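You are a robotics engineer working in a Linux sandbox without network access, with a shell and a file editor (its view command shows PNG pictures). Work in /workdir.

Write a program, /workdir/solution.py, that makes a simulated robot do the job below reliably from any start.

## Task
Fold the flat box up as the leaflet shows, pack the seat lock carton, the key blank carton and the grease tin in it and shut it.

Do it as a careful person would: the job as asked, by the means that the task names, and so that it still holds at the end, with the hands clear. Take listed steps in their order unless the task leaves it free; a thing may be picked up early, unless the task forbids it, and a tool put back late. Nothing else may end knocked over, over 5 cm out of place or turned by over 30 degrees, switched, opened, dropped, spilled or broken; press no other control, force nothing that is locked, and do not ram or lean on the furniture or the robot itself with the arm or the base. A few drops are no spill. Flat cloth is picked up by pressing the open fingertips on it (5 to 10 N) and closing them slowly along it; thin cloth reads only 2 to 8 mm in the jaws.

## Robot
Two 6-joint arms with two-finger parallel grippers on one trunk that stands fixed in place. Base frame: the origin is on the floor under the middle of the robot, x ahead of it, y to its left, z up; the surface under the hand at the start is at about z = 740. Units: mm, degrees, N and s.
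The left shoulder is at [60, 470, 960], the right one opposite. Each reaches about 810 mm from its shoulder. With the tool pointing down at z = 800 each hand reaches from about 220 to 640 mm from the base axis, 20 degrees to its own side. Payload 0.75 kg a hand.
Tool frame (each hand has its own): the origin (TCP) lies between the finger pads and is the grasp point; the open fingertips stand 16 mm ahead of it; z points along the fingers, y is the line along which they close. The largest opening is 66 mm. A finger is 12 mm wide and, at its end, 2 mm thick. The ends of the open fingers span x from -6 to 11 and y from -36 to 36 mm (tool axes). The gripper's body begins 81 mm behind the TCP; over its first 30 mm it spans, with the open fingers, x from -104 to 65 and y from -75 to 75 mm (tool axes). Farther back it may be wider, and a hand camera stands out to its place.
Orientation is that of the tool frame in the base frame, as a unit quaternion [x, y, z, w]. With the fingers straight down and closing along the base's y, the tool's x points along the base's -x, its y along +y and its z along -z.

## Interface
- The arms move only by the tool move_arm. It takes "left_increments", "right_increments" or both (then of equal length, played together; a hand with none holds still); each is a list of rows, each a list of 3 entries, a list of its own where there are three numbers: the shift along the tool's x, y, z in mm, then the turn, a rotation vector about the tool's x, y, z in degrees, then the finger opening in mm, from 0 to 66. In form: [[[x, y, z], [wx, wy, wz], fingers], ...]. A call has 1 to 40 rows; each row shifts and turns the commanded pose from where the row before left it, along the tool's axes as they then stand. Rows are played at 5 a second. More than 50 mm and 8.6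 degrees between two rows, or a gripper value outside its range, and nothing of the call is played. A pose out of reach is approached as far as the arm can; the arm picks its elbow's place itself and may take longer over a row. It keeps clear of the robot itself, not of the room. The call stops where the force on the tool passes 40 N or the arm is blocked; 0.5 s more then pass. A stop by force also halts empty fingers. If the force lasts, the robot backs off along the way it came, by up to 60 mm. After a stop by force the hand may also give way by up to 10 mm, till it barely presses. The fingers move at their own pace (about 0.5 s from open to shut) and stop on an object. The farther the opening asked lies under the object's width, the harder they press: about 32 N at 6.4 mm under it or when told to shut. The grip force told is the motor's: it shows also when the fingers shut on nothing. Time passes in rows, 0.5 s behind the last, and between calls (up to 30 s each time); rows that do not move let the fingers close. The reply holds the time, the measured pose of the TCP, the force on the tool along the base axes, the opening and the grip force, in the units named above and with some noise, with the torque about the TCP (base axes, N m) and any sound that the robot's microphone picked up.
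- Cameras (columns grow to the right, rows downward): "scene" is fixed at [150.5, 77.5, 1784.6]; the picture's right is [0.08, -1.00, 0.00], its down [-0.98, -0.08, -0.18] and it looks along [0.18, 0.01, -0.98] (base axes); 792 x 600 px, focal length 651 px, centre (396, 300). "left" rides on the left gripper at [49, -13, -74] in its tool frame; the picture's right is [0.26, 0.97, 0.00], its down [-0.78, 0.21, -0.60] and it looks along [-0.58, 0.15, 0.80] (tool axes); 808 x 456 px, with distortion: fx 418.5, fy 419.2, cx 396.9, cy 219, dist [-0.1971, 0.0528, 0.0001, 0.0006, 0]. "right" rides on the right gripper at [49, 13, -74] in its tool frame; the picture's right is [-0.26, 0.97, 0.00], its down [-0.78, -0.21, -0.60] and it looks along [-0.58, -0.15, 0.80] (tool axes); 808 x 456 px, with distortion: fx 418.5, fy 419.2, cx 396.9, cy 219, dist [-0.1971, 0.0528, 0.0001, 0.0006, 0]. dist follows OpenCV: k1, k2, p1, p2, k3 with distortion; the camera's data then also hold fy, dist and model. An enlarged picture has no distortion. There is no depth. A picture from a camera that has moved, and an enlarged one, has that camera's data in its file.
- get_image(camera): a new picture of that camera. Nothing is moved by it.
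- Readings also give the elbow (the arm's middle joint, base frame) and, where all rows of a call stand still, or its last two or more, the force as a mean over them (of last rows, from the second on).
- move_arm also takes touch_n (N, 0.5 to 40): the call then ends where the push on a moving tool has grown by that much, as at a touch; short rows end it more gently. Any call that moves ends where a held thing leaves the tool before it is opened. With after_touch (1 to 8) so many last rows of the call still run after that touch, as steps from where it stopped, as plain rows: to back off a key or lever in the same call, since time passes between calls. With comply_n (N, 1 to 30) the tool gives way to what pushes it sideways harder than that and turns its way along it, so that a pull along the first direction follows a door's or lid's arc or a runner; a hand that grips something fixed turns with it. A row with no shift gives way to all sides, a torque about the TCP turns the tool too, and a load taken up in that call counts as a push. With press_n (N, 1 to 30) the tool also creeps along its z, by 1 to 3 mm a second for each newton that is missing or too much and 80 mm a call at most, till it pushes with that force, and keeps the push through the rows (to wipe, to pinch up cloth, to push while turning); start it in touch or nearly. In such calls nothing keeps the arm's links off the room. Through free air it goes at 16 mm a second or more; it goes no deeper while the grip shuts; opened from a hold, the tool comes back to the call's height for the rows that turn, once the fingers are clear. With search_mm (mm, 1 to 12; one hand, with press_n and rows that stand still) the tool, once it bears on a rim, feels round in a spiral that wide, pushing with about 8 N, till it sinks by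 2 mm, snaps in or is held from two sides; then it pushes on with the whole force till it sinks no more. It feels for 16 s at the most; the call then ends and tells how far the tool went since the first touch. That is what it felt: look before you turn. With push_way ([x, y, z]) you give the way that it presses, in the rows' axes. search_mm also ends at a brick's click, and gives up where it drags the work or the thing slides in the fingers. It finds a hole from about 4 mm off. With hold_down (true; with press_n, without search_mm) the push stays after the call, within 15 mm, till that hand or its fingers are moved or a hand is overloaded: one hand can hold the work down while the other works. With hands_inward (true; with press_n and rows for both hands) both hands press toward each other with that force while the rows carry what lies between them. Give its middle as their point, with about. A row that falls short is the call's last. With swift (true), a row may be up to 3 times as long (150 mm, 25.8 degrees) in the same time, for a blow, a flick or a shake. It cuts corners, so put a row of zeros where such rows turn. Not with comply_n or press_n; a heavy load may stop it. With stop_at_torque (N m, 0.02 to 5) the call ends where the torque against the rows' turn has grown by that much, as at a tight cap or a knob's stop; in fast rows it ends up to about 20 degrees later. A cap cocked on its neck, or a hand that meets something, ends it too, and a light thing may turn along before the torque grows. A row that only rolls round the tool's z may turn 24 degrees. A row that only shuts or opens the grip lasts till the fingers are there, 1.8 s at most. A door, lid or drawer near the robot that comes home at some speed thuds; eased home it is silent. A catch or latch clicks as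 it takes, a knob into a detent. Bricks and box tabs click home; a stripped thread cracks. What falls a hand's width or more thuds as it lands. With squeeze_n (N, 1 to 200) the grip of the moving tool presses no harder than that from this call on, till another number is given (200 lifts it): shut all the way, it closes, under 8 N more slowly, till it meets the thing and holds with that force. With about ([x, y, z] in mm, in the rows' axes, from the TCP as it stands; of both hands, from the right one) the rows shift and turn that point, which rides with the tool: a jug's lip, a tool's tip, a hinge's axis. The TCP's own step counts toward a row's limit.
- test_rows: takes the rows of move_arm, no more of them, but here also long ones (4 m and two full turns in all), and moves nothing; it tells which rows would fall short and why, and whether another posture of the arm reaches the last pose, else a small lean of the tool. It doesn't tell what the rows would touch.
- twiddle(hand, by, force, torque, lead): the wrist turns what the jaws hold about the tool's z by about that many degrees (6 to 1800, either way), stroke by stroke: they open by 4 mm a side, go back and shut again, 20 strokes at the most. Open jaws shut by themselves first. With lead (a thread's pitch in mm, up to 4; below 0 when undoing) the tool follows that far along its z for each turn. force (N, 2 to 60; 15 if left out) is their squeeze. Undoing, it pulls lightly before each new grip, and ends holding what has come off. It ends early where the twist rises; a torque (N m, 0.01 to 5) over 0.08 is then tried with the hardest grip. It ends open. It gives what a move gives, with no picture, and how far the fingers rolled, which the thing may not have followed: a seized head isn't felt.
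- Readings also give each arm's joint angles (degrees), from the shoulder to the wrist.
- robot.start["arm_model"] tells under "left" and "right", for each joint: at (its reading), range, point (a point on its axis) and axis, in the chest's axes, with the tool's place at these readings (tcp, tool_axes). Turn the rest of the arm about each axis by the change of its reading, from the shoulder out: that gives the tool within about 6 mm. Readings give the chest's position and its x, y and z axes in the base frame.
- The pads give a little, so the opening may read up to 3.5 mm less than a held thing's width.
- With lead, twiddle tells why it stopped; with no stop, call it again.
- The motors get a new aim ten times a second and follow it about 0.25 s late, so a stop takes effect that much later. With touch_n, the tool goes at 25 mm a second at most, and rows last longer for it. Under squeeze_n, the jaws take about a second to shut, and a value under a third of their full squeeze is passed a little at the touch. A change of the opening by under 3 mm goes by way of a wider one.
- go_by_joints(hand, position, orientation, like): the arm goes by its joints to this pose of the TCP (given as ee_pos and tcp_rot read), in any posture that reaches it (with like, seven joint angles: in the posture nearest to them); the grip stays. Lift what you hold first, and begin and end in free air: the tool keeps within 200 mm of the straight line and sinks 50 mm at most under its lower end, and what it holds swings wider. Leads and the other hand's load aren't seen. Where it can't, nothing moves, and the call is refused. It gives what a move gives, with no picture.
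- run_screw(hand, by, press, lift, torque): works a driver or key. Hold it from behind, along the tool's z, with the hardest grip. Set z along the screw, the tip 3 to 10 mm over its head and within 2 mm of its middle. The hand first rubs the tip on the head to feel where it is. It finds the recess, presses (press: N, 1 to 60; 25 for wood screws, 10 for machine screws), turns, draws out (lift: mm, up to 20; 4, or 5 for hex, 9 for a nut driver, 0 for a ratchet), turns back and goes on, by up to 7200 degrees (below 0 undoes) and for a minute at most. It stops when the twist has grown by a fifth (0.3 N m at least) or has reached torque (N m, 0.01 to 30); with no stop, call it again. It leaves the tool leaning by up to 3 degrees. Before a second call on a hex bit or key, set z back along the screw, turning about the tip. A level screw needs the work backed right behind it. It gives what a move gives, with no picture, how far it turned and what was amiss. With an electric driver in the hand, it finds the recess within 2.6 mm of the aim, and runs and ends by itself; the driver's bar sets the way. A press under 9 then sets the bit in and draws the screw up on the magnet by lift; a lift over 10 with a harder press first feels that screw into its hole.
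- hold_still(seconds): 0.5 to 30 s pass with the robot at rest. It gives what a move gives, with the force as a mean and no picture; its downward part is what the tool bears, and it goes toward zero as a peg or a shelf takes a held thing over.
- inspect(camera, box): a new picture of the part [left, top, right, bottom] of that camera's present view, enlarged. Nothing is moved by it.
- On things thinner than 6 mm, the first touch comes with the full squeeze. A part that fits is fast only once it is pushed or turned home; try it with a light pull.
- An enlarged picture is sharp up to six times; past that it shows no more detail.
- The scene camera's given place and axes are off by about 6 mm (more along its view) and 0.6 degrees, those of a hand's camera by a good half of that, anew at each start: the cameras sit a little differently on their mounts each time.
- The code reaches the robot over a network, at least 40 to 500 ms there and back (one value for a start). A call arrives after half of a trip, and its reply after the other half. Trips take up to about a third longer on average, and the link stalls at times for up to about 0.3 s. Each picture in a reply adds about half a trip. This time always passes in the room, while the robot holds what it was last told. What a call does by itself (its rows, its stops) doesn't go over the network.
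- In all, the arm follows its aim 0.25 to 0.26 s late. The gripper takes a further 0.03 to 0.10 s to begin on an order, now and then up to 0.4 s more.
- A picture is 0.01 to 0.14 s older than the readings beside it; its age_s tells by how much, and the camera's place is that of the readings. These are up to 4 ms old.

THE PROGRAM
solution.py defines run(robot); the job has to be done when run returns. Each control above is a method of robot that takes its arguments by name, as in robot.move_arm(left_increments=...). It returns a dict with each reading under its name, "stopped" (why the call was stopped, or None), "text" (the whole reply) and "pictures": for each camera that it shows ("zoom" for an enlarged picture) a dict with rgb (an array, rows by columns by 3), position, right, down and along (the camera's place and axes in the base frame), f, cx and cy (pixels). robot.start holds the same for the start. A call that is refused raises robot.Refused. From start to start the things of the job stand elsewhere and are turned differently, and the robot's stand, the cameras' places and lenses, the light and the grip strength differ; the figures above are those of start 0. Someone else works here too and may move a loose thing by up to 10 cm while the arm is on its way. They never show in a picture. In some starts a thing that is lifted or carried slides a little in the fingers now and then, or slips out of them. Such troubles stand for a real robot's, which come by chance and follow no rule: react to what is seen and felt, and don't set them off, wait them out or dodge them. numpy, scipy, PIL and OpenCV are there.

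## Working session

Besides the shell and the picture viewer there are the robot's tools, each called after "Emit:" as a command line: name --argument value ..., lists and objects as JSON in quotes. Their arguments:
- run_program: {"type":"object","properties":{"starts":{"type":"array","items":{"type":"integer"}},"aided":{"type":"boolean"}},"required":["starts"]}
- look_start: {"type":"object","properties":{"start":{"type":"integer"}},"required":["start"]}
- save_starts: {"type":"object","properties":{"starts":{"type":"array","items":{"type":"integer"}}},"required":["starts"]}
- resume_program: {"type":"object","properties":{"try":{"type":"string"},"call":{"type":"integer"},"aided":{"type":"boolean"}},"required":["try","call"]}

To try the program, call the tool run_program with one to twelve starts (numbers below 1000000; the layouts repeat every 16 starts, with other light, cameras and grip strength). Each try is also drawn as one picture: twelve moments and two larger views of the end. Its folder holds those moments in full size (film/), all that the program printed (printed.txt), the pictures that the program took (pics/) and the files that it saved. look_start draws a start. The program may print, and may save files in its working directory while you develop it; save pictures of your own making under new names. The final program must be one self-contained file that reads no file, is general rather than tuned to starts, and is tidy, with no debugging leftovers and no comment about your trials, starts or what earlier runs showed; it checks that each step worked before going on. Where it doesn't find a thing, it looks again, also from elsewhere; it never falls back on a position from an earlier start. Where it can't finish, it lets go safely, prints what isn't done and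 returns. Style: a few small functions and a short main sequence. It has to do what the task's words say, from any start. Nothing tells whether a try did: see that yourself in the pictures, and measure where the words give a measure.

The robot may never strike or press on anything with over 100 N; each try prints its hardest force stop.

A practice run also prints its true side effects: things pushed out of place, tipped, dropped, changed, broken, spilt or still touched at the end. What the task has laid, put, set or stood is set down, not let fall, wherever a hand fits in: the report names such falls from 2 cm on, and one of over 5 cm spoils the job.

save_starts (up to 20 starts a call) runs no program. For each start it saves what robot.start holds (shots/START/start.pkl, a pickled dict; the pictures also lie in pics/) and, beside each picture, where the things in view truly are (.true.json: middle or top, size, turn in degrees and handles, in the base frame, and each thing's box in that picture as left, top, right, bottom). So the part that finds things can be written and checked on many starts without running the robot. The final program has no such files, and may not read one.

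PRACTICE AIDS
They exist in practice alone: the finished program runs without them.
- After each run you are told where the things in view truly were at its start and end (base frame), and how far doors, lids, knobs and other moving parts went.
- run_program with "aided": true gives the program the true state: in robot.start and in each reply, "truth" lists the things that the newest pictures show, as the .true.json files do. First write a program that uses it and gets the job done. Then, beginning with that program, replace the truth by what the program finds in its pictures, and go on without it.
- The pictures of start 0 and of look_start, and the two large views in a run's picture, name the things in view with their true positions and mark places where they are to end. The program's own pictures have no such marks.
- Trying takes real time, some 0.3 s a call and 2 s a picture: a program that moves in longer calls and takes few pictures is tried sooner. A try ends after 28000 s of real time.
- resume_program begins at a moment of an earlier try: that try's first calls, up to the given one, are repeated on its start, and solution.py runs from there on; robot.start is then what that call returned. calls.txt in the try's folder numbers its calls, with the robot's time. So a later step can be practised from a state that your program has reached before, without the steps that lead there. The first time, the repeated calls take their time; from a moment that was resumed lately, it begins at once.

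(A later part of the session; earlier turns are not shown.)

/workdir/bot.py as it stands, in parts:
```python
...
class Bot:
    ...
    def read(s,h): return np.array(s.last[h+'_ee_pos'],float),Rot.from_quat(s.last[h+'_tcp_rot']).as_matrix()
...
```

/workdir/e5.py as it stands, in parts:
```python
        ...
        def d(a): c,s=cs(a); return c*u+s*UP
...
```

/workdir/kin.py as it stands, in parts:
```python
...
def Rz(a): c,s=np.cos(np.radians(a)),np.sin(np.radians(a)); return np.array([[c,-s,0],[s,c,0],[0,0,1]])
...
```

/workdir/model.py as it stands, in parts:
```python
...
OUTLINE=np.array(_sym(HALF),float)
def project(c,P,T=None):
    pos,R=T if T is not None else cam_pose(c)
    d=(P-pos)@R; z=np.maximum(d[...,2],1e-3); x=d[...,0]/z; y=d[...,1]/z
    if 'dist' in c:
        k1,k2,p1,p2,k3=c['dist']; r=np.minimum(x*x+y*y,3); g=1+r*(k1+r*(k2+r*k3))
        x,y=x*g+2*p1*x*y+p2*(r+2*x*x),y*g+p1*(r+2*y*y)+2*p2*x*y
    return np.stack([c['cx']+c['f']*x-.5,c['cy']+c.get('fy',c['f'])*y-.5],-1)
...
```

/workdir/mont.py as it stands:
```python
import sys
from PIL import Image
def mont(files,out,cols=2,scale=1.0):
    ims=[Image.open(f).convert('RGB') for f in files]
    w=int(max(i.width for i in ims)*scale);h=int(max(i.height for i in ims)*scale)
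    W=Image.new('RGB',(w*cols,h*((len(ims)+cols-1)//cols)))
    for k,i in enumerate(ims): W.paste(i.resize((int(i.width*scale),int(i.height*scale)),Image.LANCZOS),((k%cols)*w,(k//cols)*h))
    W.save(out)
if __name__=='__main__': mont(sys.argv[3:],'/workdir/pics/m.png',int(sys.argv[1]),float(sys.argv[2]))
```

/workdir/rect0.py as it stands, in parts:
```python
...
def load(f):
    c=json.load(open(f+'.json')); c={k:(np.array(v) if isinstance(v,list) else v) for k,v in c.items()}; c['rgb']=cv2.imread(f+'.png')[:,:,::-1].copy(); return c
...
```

View /workdir/pics/m.png

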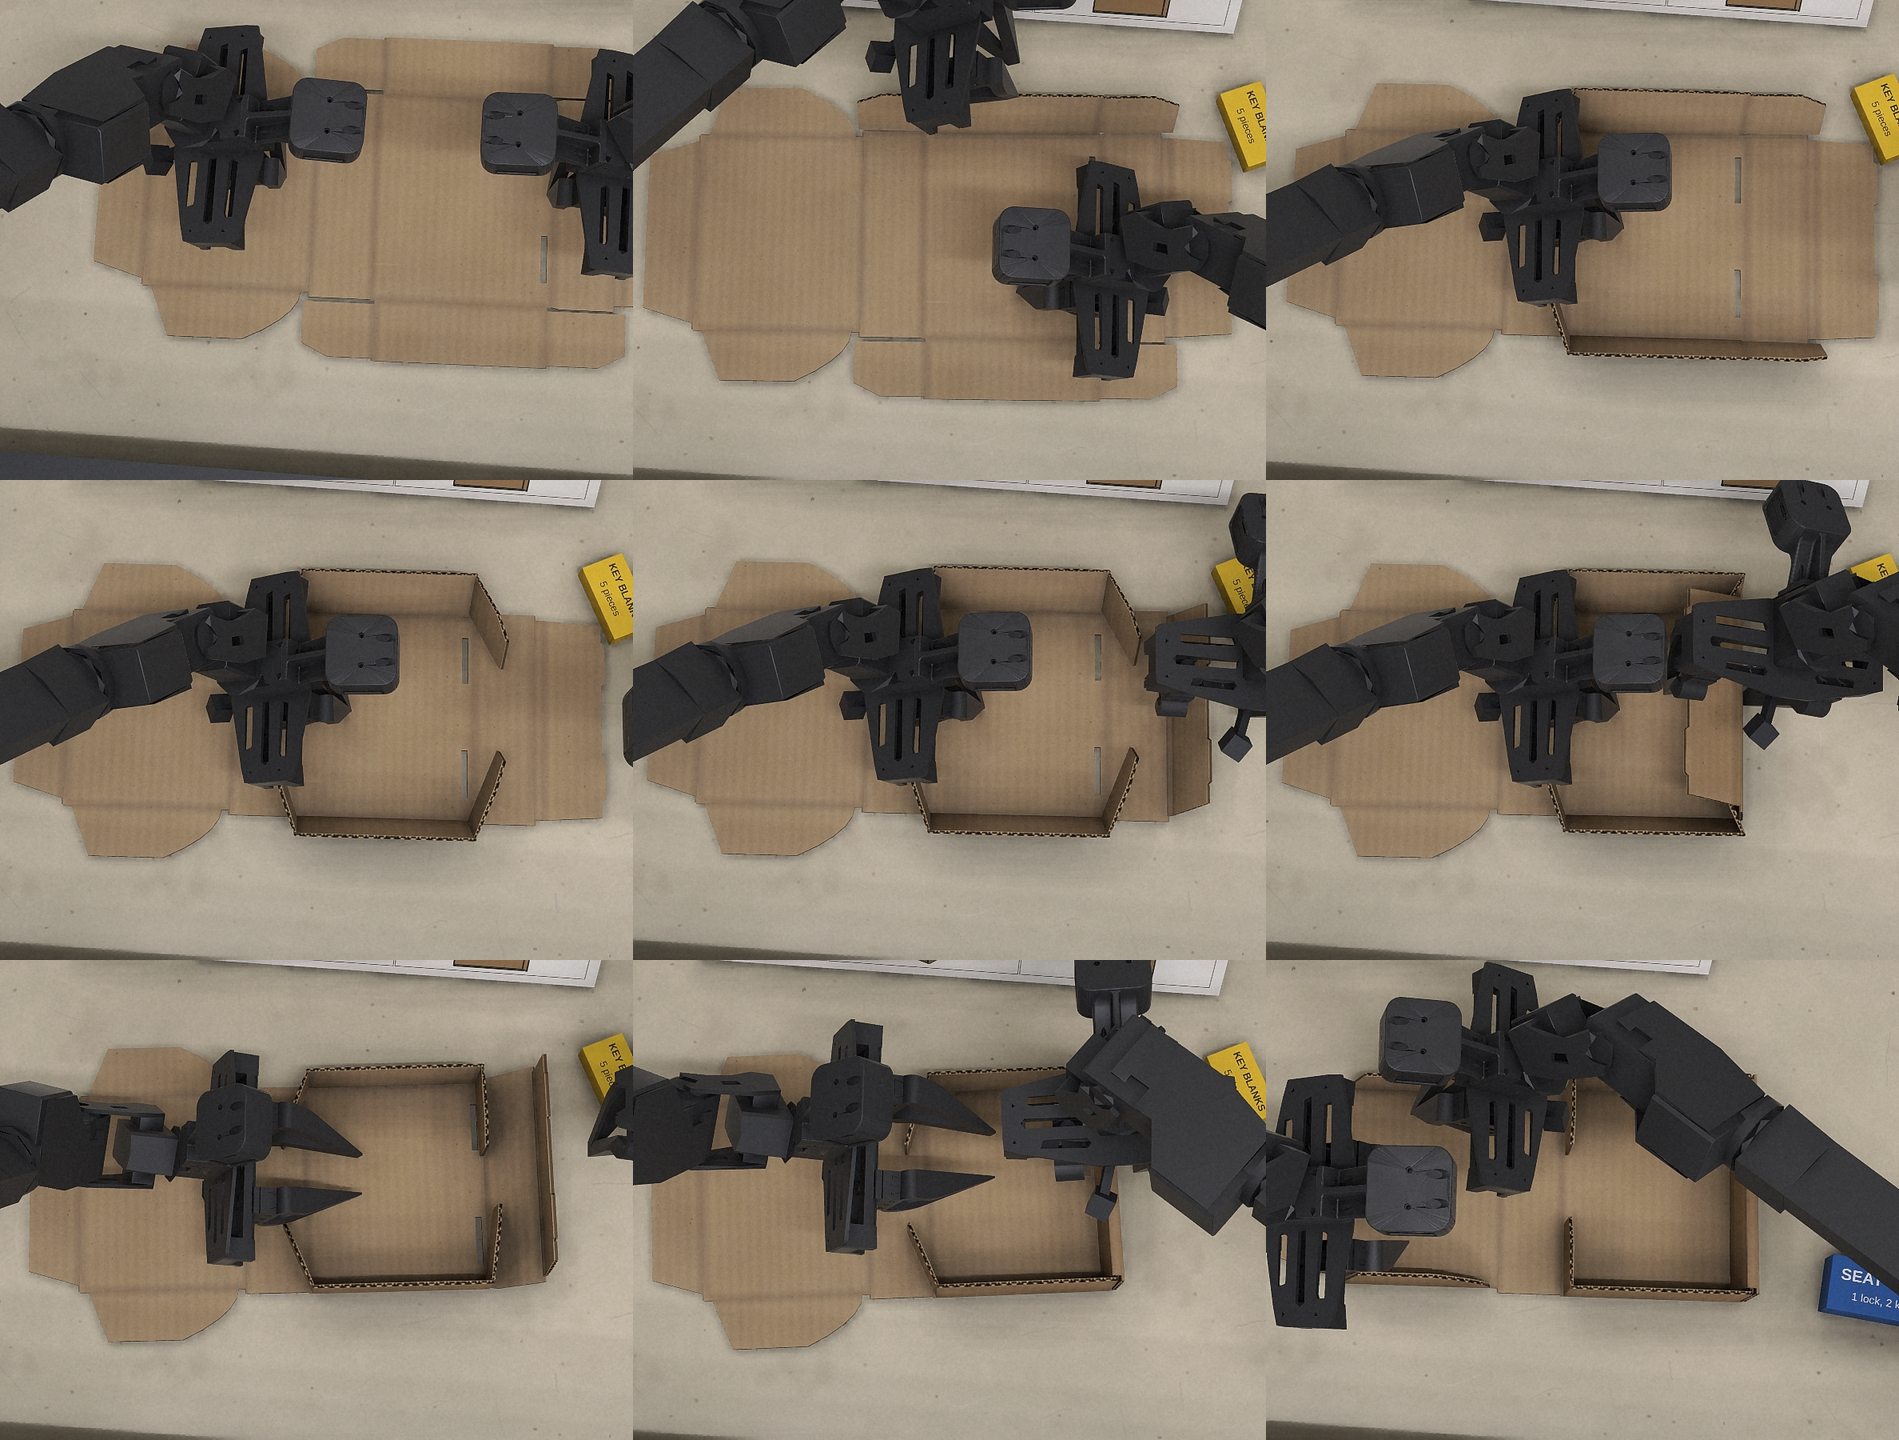

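```bash
cd /workdir && cat runs/*/printed.txt | grep -h NOTE | sed 's/[0-9.-]\+/N/g' | sort | uniq -c | sort -rn | cut -c1-330 | head -20; cat e1.py | head -30; cat shots/3/pics/000_scene.true.json | python3 -c "
import json,sys
T=json.load(sys.stdin); T=T if isinstance(T,list) else T['things']
print([t['name'] for t in T]); print(T[0]); print(T[3])"; python3 mont.py 3 0.75 shots/3/pics/000_{scene,left,right}.png shots/4/pics/000_{scene,left,right}.png
```

```text
     16   NOTE stops so far: N, the hardest at N N
      9   NOTE stopped in row N (right hand): the force on the tool passed its limit at N N (the readings are from after the stop); the commanded pose is now the measured one
      4   NOTE stopped in row N (right hand): the held thing left the tool; the commanded pose is now the measured one
      4   NOTE stopped in row N (left hand): the force on the tool passed its limit at N N (the readings are from after the stop); the commanded pose is now the measured one
      2   NOTE stopped in row N (left hand): the force on the tool passed its limit at N N (the readings are from after the stop) (hand on the other arm); the commanded pose is now the measured one
      2   NOTE right joints allow a turn about the tool's z of: [N, N]
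      1   NOTE stopped in row N (right hand): the force on the tool passed its limit at N N (the readings are from after the stop) (hand on the other arm); the commanded pose is now the measured one
      1   NOTE right hand out of reach, approached as far as the arm can: row N (row N: the arm would meet the other arm; short by N mm and N degrees)
      1   NOTE left joints allow a turn about the tool's z of: [N, N]
      1   NOTE left hand out of reach, approached as far as the arm can: row N (row N: the arm would meet the robot's body; short by N mm and N degrees)
      1   NOTE left hand out of reach, approached as far as the arm can: row N (row N: the arm can't take that pose from this posture; short by N mm and N degrees)
      1   NOTE heard: click, click
def run(robot):
    b=Bot(robot,CAL); log=[]
    park(b,'left')
    c=robot.start['pictures']['scene']; p=np.array([430,-100,900.]); ray=p-c['position']; ray/=np.linalg.norm(ray)
    z=np.array([.45,.9,0]); z-=ray*(z@ray); z/=np.linalg.norm(z)
    for roll,w in ((180,66),(180,0),(90,0)):
        R=np.stack([ray,np.cross(z,ray),z],1)@Rz(roll)
        pr,Rr=to_read('right',p,R,CAL['right']); b.last=robot.go_by_joints(hand='right',position=pr.tolist(),orientation=Rot.from_matrix(Rr).as_quat().tolist()); b.raw['right']=pr,Rr; b.cmd['right']=p,R; b.go('right',p,R,w); b.go('right',p,R,w); b.rep('right')
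        u,v=project(c,p-60*z); r=robot.inspect(camera='scene',box=[u-110,v-85,u+110,v+85]); log.append((b.pose('right'),r['pictures']['zoom']))
    pickle.dump(log,open('fing.pkl','wb'))
    p,R=np.array([260,-480,1000.]),DOWN; pr,Rr=to_read('right',p,R,CAL['right']); b.last=robot.go_by_joints(hand='right',position=pr.tolist(),orientation=Rot.from_matrix(Rr).as_quat().tolist(),like=[0,-30,0,130,0,80,0]); b.raw['right']=pr,Rr; b.cmd['right']=p,R; park(b,'right'); b.rep('right')
    C=np.array([374,86,740.]); B=Rz(9.15); W=lambda *v:C+B@np.array(v,float)
    Z=[230,130,560,380]
    # left presses on base
    RL=B@rot([-30,0,0])@DOWN
    tip=lambda R,P,y=0: P-R@[2.5,y,16]
    b.go('left',tip(RL,W(0,40,60)),RL,0); b.go('left',tip(RL,W(0,40,8))); b.rep('left')
    for zz in (3,0,-4,-8): b.go('left',tip(RL,W(.4*min(0,zz-3),40-.5*min(0,zz-3),zz))); b.rep('left',f'z{zz}')
    RR=B@rot([45,0,0])@DOWN
    b.go('right',tip(RR,W(0,-185,60),-34),RR,66); 
    for zz in (8,3,0,-3): b.go('right',tip(RR,W(0,-185,zz),-34)); b.rep('right',f'z{zz}')
    b.state('down',Z)
    for y,zz in ((-172,-3),(-165,-3),(-160,-3),(-155,-3),(-150,0),(-145,5)):
        b.go('right',tip(RR,W(0,y,zz),-34),step=3); b.rep('right',f'y{y}'); b.state('',Z)
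    pickle.dump(b.log,open('log.pkl','wb'))
['flat box', 'seat lock carton', 'flat box inside', 'key blank carton', 'grease tin', 'flat box right lid wing', 'flat box right back ear', 'flat box lid', 'flat box back wall', 'flat box right side', 'flat box lid flap', 'flat box left lid wing', 'flat box left back ear', 'flat box right front ear', 'flat box left side', 'flat box front wall']
{'name': 'flat box', 'centre': [321.0, -175.0, 741.0], 'size': [163.0, 138.0, 3.0], 'yaw': 22.0, 'tilt': 0, 'foot_top_z': [740.0, 743.0], 'box': [366, 278, 479, 400]}
{'name': 'key blank carton', 'centre': [498.0, -306.0, 749.0], 'size': [62.0, 34.0, 18.0], 'yaw': -10.0, 'tilt': 0, 'foot_top_z': [740.0, 758.0], 'box': [508, 220, 542, 265]}
```

View /workdir/pics/m.png

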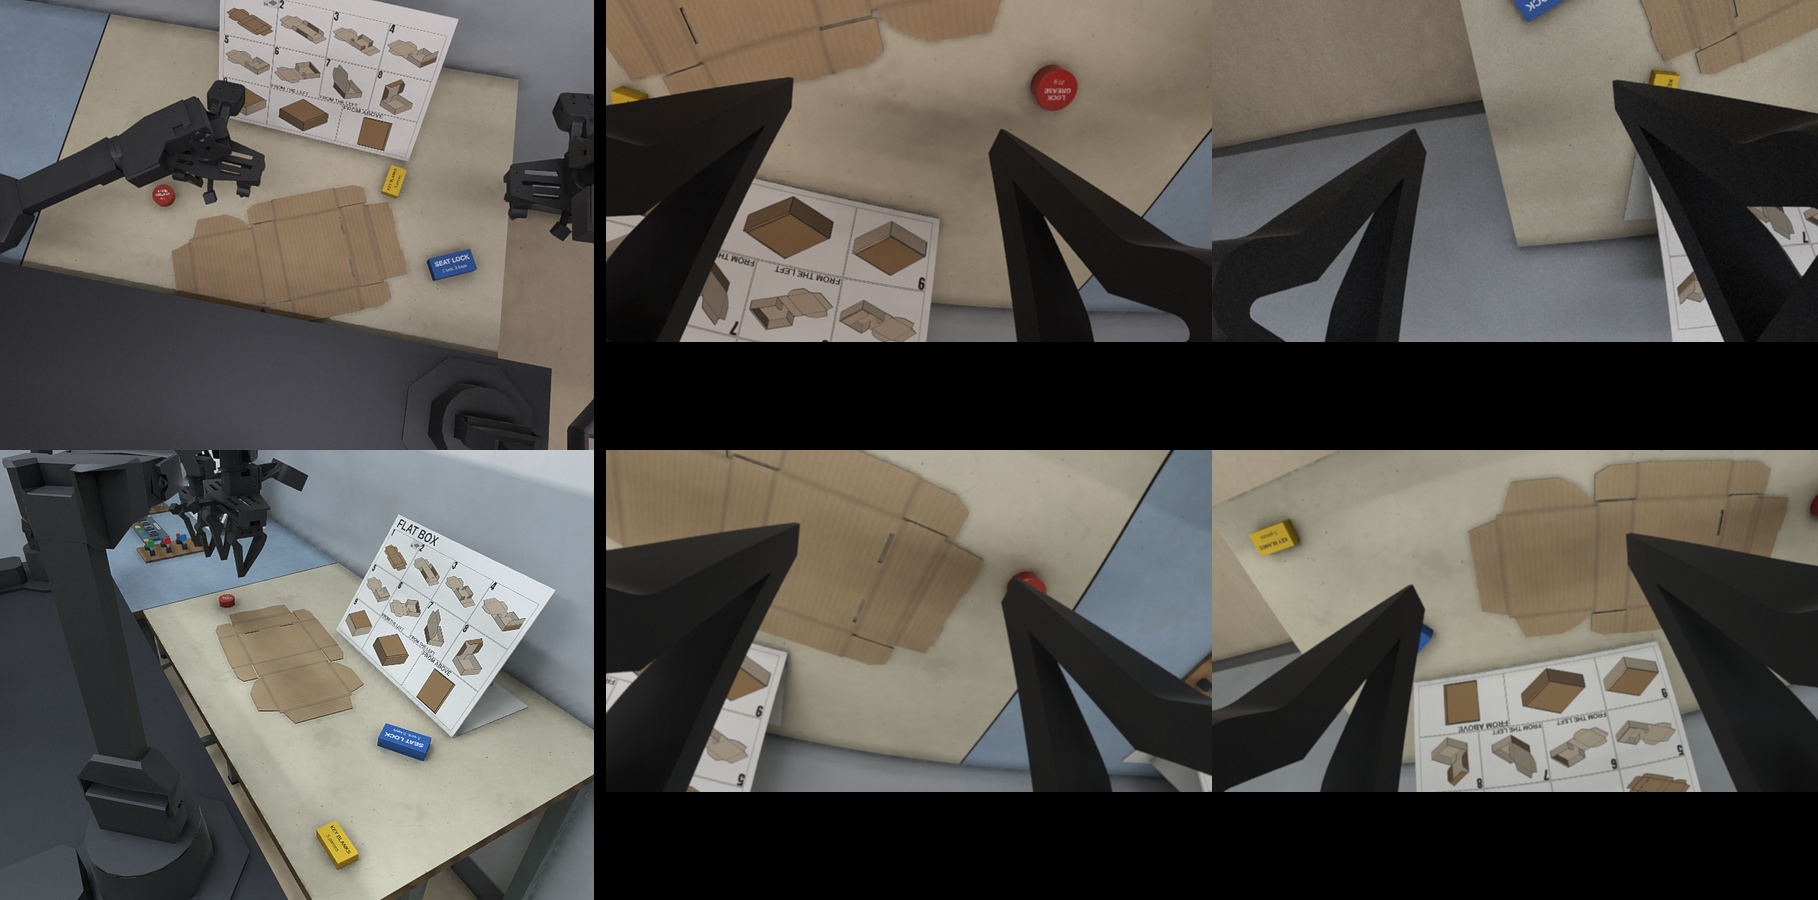

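```bash
cd /workdir && grep -h -E "^(bite1|hold)" runs/0{26,46,47,50}_start0/printed.txt | cut -c1-120; sed -n '1,200p' runs/046_start0/printed.txt | grep -v bias | cut -c1-175 | sed 's/bear+:.. bear-:.. //' | tail -52; tail -32 runs/054_start0/printed.txt | grep '#' | cut -c1-200 | tail -12; head -5 runs/054_start0/calls.txt | cut -c1-200
```

```text
hold r err [-0.7  0.7  0.4] rot [-0.1 -0.2  0.3] F [-2.9, -3.9, 27.3] w 0.0 25.0
bite1 l err [ 0.4  7.6 -4.4] rot [0.8 0.7 0.2] F [25.0, -8.2, -0.5] w 61.8 6.0
hold r err [ 0.6 -1.2  0.7] rot [-0.1  0.  -0.1] F [-3.5, -3.5, 24.5] w 0.0 25.4
bite1 l err [-2.8  0.7 -4.3] rot [ 0.6 -0.6 -0.3] F [-12.0, -2.5, -4.6] w 62.2 5.9
hold r err [-1.5  0.8  0.5] rot [-0.1 -0.1  0.2] F [-4.1, -3.5, 26.2] w 0.0 24.6
hold l err [ 1.8 -0.2  0.5] rot [-0.1 -0.4  0.2] F [-0.5, 3.6, 29.3] w 0.0 25.4
bite1 r err [-5.1 13.1  3.4] rot [ 1.8 -0.2  0.9] F [1.4, -4.8, -3.5] w 60.7 1.9
hold l err [ 0.5 -0.6  0.9] rot [-0.  -0.1 -0.1] F [-3.8, 4.4, 19.3] w 0.0 24.8
bite1 r err [-3.6 12.7  4.2] rot [ 1.8 -0.5  0.5] F [4.3, -4.7, -2.4] w 60.7 2.7
hold r err [-0.4 -1.1  0.4] rot [-0.  -0.1 -0.1] F [-0.6, -2.1, 20.6] w 59.9 0.0
hold r err [0.  2.5 0.5] rot [ 0.5 -0.4  0.1] F [3.9, 4.1, 21.0] w 0.0 25.2
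bite1 l err [-2.2  5.6 -2.1] rot [ 0.7  0.8 -0.4] F [21.9, -5.2, -1.1] w 62.2 6.7
hold r err [ 2.1 -0.4  0.5] rot [ 0.3 -0.4 -0.1] F [7.0, 6.8, 20.0] w 0.0 25.1
bite1 l err [ 0.  -1.4 -1.2] rot [ 0.2 -0.5  0.2] F [-10.2, -0.8, -2.3] w 61.0 5.5
hold r err [0.2 0.6 0.4] rot [ 0.3 -0.1 -0. ] F [1.8, 0.7, 15.9] w 0.0 24.7
bite1 l err [ -5.9 -17.2   2.7] rot [-1.6 -0.3 -0.3] F [-1.8, 4.9, -6.5] w 59.9 0.0
hold r err [-0.3 -1.5 -0.1] rot [-0.1 -0.2 -0.1] F [0.6, -1.3, 21.6] w 59.6 0.1
   #  [393.9  20.1] 2.7 0 fear+:69 fear-:71 front:10 inner:22 side+:66 side-:65 top:27
   #  [393.9  20.1] 2.8 0 fear+:69 fear-:71 inner:8 side+:66 side-:65 top:10
90 r err [ 2.9 -0.1  0.4] rot [ 0.7 -0.3 -0.3] F [-8.9, -13.5, 3.7] w 25.5 2.0
   #  [394.4  20.8] 3.1 0 fear+:69 fear-:71 front:6 inner:28 side+:66 side-:65 top:57
138 r err [ 2.8 -2.5 -0.3] rot [-0.3 -0.2 -0.3] F [11.4, 8.6, -2.7] w 25.5 1.9
   #  [394.2  21.9] 3.0 0 fear+:79 fear-:79 front:1 inner:25 side+:66 side-:65 top:109
   # hook [394.2  21.1] 3.0 0 fear+:69 fear-:71 front:1 inner:12 side+:66 side-:65 top:54
under r err [-1.1  2.5  0.5] rot [-0.  -0.2 -0. ] F [-5.5, -6.0, 4.6] w 65.9 0.1
30 r err [ 5.2 -7.4 -2.4] rot [-0.2  0.7 -1. ] F [-0.7, -6.9, -8.3] w 65.9 1.2
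   #  [394.7  20.8] 3.0 0 fear+:69 fear-:71 front:25 inner:12 side+:66 side-:65 top:54
100 r err [ 4.9 -2.7  0.8] rot [ 0.4 -0.2 -0.5] F [-7.7, -13.6, 5.0] w 65.9 0.9
   #  [394.7  20.8] 3.0 0 fear+:116 fear-:116 front:98 inner:10 side+:68 side-:68 top:38
   # raised [394.7  20.8] 3.0 0 fear+:69 fear-:71 front:47 inner:10 side+:67 side-:68 top:43
   #  [395.2  20. ] 3.0 0 fear+:69 fear-:71 front:47 inner:10 side+:67 side-:68 top:43
over l err [1.9 0.5 1. ] rot [-0.2 -0.1  0.2] F [-6.0, 4.7, 5.9] w 65.9 0.2
   # over [395.2  20. ] 3.0 0 fear+:69 fear-:71 front:47 inner:10 side+:67 side-:68 top:43
touch l err [ 5.2  2.1 -0.3] rot [-0.1 -0.2  0.5] F [-4.5, 3.6, 8.2] w 65.9 0.1
   #  [395.2  20. ] 3.0 0 fear+:69 fear-:71 front:47 inner:10 side+:67 side-:72 top:43
one l err [-0.1  1.7 -0.9] rot [ 0.1 -0.1  0.1] F [-6.4, 4.3, 7.5] w 65.9 0.1
   #  [395.  20.] 3.0 0 fear+:69 fear-:85 front:44 inner:10 side+:67 side-:89 top:43
touch l err [0.5 1.  1. ] rot [-0.  -1.7 -0.9] F [-6.7, 5.3, 11.7] w 65.5 0.1
   #  [395.6  20. ] 2.8 0 fear+:69 fear-:86 front:44 inner:10 side+:68 side-:89 top:43
two l err [5.  4.1 1.6] rot [-0.1 -1.5  0.1] F [2.8, 2.5, 13.1] w 45.1 0.1
   #  [398.2  16.8] 4.6 0 fear+:80 fear-:76 front:40 inner:10 side+:85 side-:81 top:43
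full l err [4.7 2.2 3.1] rot [-0.4 -0.7  0.1] F [-7.6, 8.1, 16.9] w 28.9 0.1
   #  [401.1  11.9] 5.7 1 back:1 fear+:88 fear-:81 front:39 inner:10 side+:92 side-:86 top:43
   #  [401.1  11.9] 5.7 1 back:1 fear+:88 fear-:81 front:39 inner:10 side+:92 side-:86 top:43
74 r err [ 0.1 -0.6 -3.2] rot [-0.4  0.4  0.1] F [-8.4, -8.3, 3.3] w 47.4 0.1
   #  [401.7  11. ] 5.7 1 back:1 fear+:89 fear-:88 front:80 inner:13 side+:92 side-:86 top:71
100 r err [ 2.1 -3.5 -1.9] rot [-0.3  0.1 -0.5] F [-8.5, -10.6, 4.2] w 47.4 0.2
   #  [402.   10.9] 5.8 0 fear+:90 fear-:90 front:86 inner:23 side+:92 side-:88 top:83
125 r err [ 3.8 -2.9  0.9] rot [-0.1 -0.4 -0.5] F [-9.0, -11.4, 5.5] w 37.7 1.2
   #  [402.  11.] 5.8 0 fear+:90 fear-:90 front:88 inner:30 side+:92 side-:90 top:97
in r err [ 0.4 -3.2 -6.2] rot [-0.6  0.2 -0.2] F [1.7, 3.5, 5.3] w 29.2 1.1
   #  [402.  11.] 5.8 0 fear+:90 fear-:90 front:89 inner:60 side+:92 side-:90 top:97
down r err [-2.6 -2.   0.3] rot [-0.7  0.2 -0.3] F [-1.1, -0.5, 22.6] w 27.0 6.1
   #  [402.   10.9] 5.8 0 fear+:90 fear-:90 front:89 inner:62 side+:92 side-:90 top:97
52 r err [-1.6 -0.8  0.7] rot [-0.5  0.2 -0. ] F [6.4, 8.7, -2.0] w 20.0 12.5
   #  [403.   11.2] 5.9 0 fear+:90 fear-:90 front:90 inner:89 side+:92 side-:90 top:78
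  NOTE stopped in row 2 (right hand): the held thing left the tool; the commanded pose is now the measured one
58 r err [0. 0. 0.] rot [0. 0. 0.] F [3.0, 1.9, -0.1] w 13.3 0.0
   #  [405.   11.9] 6.9 0 fear+:90 fear-:90 front:90 inner:100 side+:91 side-:90 top:78
63 r err [ 1.7 -1.4  1.3] rot [-0.2  0.1 -0. ] F [-10.7, -14.3, 11.0] w 8.9 25.0
   #  [405.   11.9] 6.9 0 fear+:90 fear-:90 front:90 inner:101 side+:91 side-:90 top:79
  NOTE heard: click, click
ease r err [ 0.6 -1.   0.3] rot [-0.   0.1 -0.1] F [10.5, 11.3, 4.1] w 9.6 7.5
   #  [404.8  11.9] 6.3 0 fear+:90 fear-:90 front:90 inner:98 side+:91 side-:90 top:82
ease r err [ 1.5 -2.5  0.5] rot [-0.1  0.2 -0.6] F [-5.9, -8.3, 6.6] w 15.2 0.1
   #  [405.   12.9] 6.5 0 fear+:90 fear-:90 front:90 inner:97 side+:91 side-:90 top:82
   #  [405.1  14.4] 6.6 0 fear+:90 fear-:90 front:89 inner:97 side+:91 side-:90 top:82
   # rolled [405.1  14.4] 6.6 0 fear+:90 fear-:90 front:89 inner:97 side+:91 side-:90 top:82
   # end [405.1  14.4] 6.6 0 fear+:90 fear-:90 front:89 inner:97 side+:91 side-:90 top:82
   #  [389.4 -28. ] 1.3 0 back:90 bear+:90 bear-:90 flap:46 front:89 inner:84 lid:49 side+:90 top:95 wing+:92 wing-:91
   #  [389.4 -24.2] 1.1 0 back:83 bear+:89 bear-:89 flap:62 front:89 inner:84 lid:65 side+:90 top:95 wing+:91 wing-:91
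   #  [389.4 -24. ] 1.3 0 back:83 bear+:89 bear-:89 flap:62 front:89 inner:84 lid:66 side+:90 top:95 wing+:91 wing-:91
   #  [389.4 -19.2] 1.1 0 back:83 bear+:89 bear-:89 flap:120 front:89 inner:84 lid:66 side+:90 top:95 wing+:91 wing-:91
   #  [388.4 -20. ] 1.3 0 back:85 bear+:89 bear-:89 flap:123 front:89 inner:84 lid:74 side+:90 top:95 wing+:91 wing-:91
   #  [388.4 -20. ] 1.3 0 back:86 bear+:89 bear-:89 flap:122 front:89 inner:84 lid:81 side+:90 top:95 wing+:91 wing-:91
   #  [387.9 -21.1] 0.8 0 back:88 bear+:89 bear-:90 flap:94 front:89 inner:84 lid:80 side+:90 top:95 wing+:91 wing-:91
   #  [387.9 -21.1] 0.8 0 back:88 bear+:90 bear-:90 flap:84 front:89 inner:84 lid:96 side+:90 top:95 wing+:91 wing-:91
   #  [387.9 -21.1] 0.8 0 back:88 bear+:89 bear-:89 flap:84 front:89 inner:84 lid:95 side+:90 top:95 wing+:91 wing-:91
   # shut [387.9 -21.1] 0.8 0 back:88 bear+:89 bear-:89 flap:84 front:89 inner:84 lid:95 side+:90 top:95 wing+:91 wing-:91
   # later [387.9 -21.1] 0.8 0 back:88 bear+:89 bear-:89 flap:84 front:89 inner:84 lid:95 side+:90 top:95 wing+:91 wing-:91
   # end [388. -21.] 1.0 0 
1 0.1 s get_image
2 5.4 s move_arm
3 10.6 s move_arm
4 14.2 s move_arm
5 14.3 s inspect
```

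```bash
cd /workdir && cat > t4.py <<'E'
for f in ('kin','model'): exec(open(f+'.py').read())
np.set_printoptions(precision=2,suppress=True,linewidth=200)
L=pickle.load(open('lay.pkl','rb'))
for s in range(16):
    st=pickle.load(open(f'shots/{s}/start.pkl','rb')); x,y,a=L[s]['box']; out=[]
    for cam in ('scene','left','right'):
        c=st['pictures'][cam]; g=cv2.GaussianBlur(c['rgb'].astype(np.float32),(0,0),.8)+4
        P=np.c_[OUTLINE,0*OUTLINE[:,0]]@Rz(a).T+[x,y,742]
        X,Y=np.meshgrid(np.arange(150,700,3.),np.arange(-500,500,3.),indexing='ij')
        m=cv2.fillPoly(np.zeros(X.shape,np.uint8),[np.int32(np.c_[(P[:,1]+500)/3,(P[:,0]-150)/3])],1)
        ins=cv2.erode(m,np.ones((21,21)))>0; ring=(cv2.dilate(m,np.ones((35,35)))>0)&~(cv2.dilate(m,np.ones((19,19)))>0)
        uv=project(c,np.stack([X,Y,X*0+741],-1)).astype(np.float32); im=cv2.remap(g,uv[...,0],uv[...,1],1)
        ok=im[...,0]>95; t=np.log((im[...,0]+1e-3)/(im[...,2]+1e-3)); d=g[g[...,0]<60]
        f=lambda k:np.median(t[k&ok]) if (k&ok).sum()>50 else np.nan
        out.append(f"{cam[0]} tab {f(ring):.2f} card {f(ins):.2f} lum {np.median(im[ring&ok][:,1]) if (ring&ok).any() else 0:3.0f} rob {np.median(np.log(d[:,0]/d[:,2])):+.2f} {np.percentile(d[:,1],50):2.0f}")
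    print(s,' | '.join(out))
E
python3 t4.py
```

```text
0 s tab 0.17 card 0.39 lum 166 rob -0.03 47 | l tab 0.22 card 0.43 lum 185 rob +0.07 39 | r tab 0.22 card 0.44 lum 153 rob +0.09 33
1 s tab 0.23 card 0.45 lum 159 rob +0.03 49 | l tab 0.19 card 0.41 lum 138 rob +0.07 28 | r tab 0.16 card 0.37 lum 178 rob +0.01 39
2 s tab 0.22 card 0.47 lum 162 rob +0.04 48 | l tab 0.20 card 0.42 lum 145 rob +0.06 32 | r tab 0.12 card 0.36 lum 163 rob -0.01 34
3 s tab 0.17 card 0.40 lum 149 rob -0.05 50 | l tab 0.25 card 0.47 lum 137 rob +0.15 25 | r tab 0.15 card 0.38 lum 148 rob -0.01 30
4 s tab 0.10 card 0.33 lum 183 rob -0.10 49 | l tab 0.16 card 0.40 lum 153 rob +0.02 34 | r tab 0.16 card 0.39 lum 157 rob +0.02 32
5 s tab 0.10 card 0.31 lum 158 rob -0.14 57 | l tab 0.23 card 0.45 lum 165 rob +0.10 34 | r tab 0.31 card 0.54 lum 144 rob +0.20 26
6 s tab 0.26 card 0.49 lum 147 rob +0.06 47 | l tab 0.27 card 0.49 lum 155 rob +0.14 31 | r tab 0.27 card 0.48 lum 153 rob +0.16 32
7 s tab 0.19 card 0.43 lum 133 rob -0.03 45 | l tab 0.25 card 0.47 lum 169 rob +0.11 40 | r tab 0.24 card 0.48 lum 160 rob +0.13 30
8 s tab 0.22 card 0.46 lum 178 rob +0.03 48 | l tab 0.24 card 0.47 lum 175 rob +0.09 37 | r tab 0.24 card 0.49 lum 152 rob +0.12 29
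9 s tab 0.15 card 0.38 lum 170 rob -0.05 51 | l tab 0.21 card 0.43 lum 125 rob +0.06 25 | r tab 0.19 card 0.42 lum 176 rob +0.06 35
10 s tab 0.23 card 0.43 lum 155 rob -0.01 50 | l tab 0.38 card 0.61 lum 146 rob +0.28 31 | r tab 0.29 card 0.53 lum 152 rob +0.18 29
11 s tab 0.21 card 0.44 lum 158 rob +0.01 50 | l tab 0.25 card 0.48 lum 160 rob +0.13 34 | r tab 0.23 card 0.45 lum 173 rob +0.09 37
12 s tab 0.22 card 0.45 lum 192 rob +0.05 46 | l tab 0.23 card 0.46 lum 166 rob +0.11 35 | r tab 0.24 card 0.46 lum 197 rob +0.10 43
13 s tab 0.21 card 0.44 lum 195 rob +0.05 49 | l tab 0.16 card 0.38 lum 204 rob +0.02 42 | r tab 0.15 card 0.37 lum 208 rob +0.02 43
14 s tab 0.11 card 0.33 lum 165 rob -0.11 51 | l tab 0.18 card 0.41 lum 156 rob +0.01 32 | r tab 0.26 card 0.48 lum 180 rob +0.13 37
15 s tab 0.23 card 0.44 lum 126 rob -0.02 48 | l tab 0.13 card 0.35 lum 140 rob -0.03 28 | r tab 0.17 card 0.40 lum 157 rob +0.04 31
```

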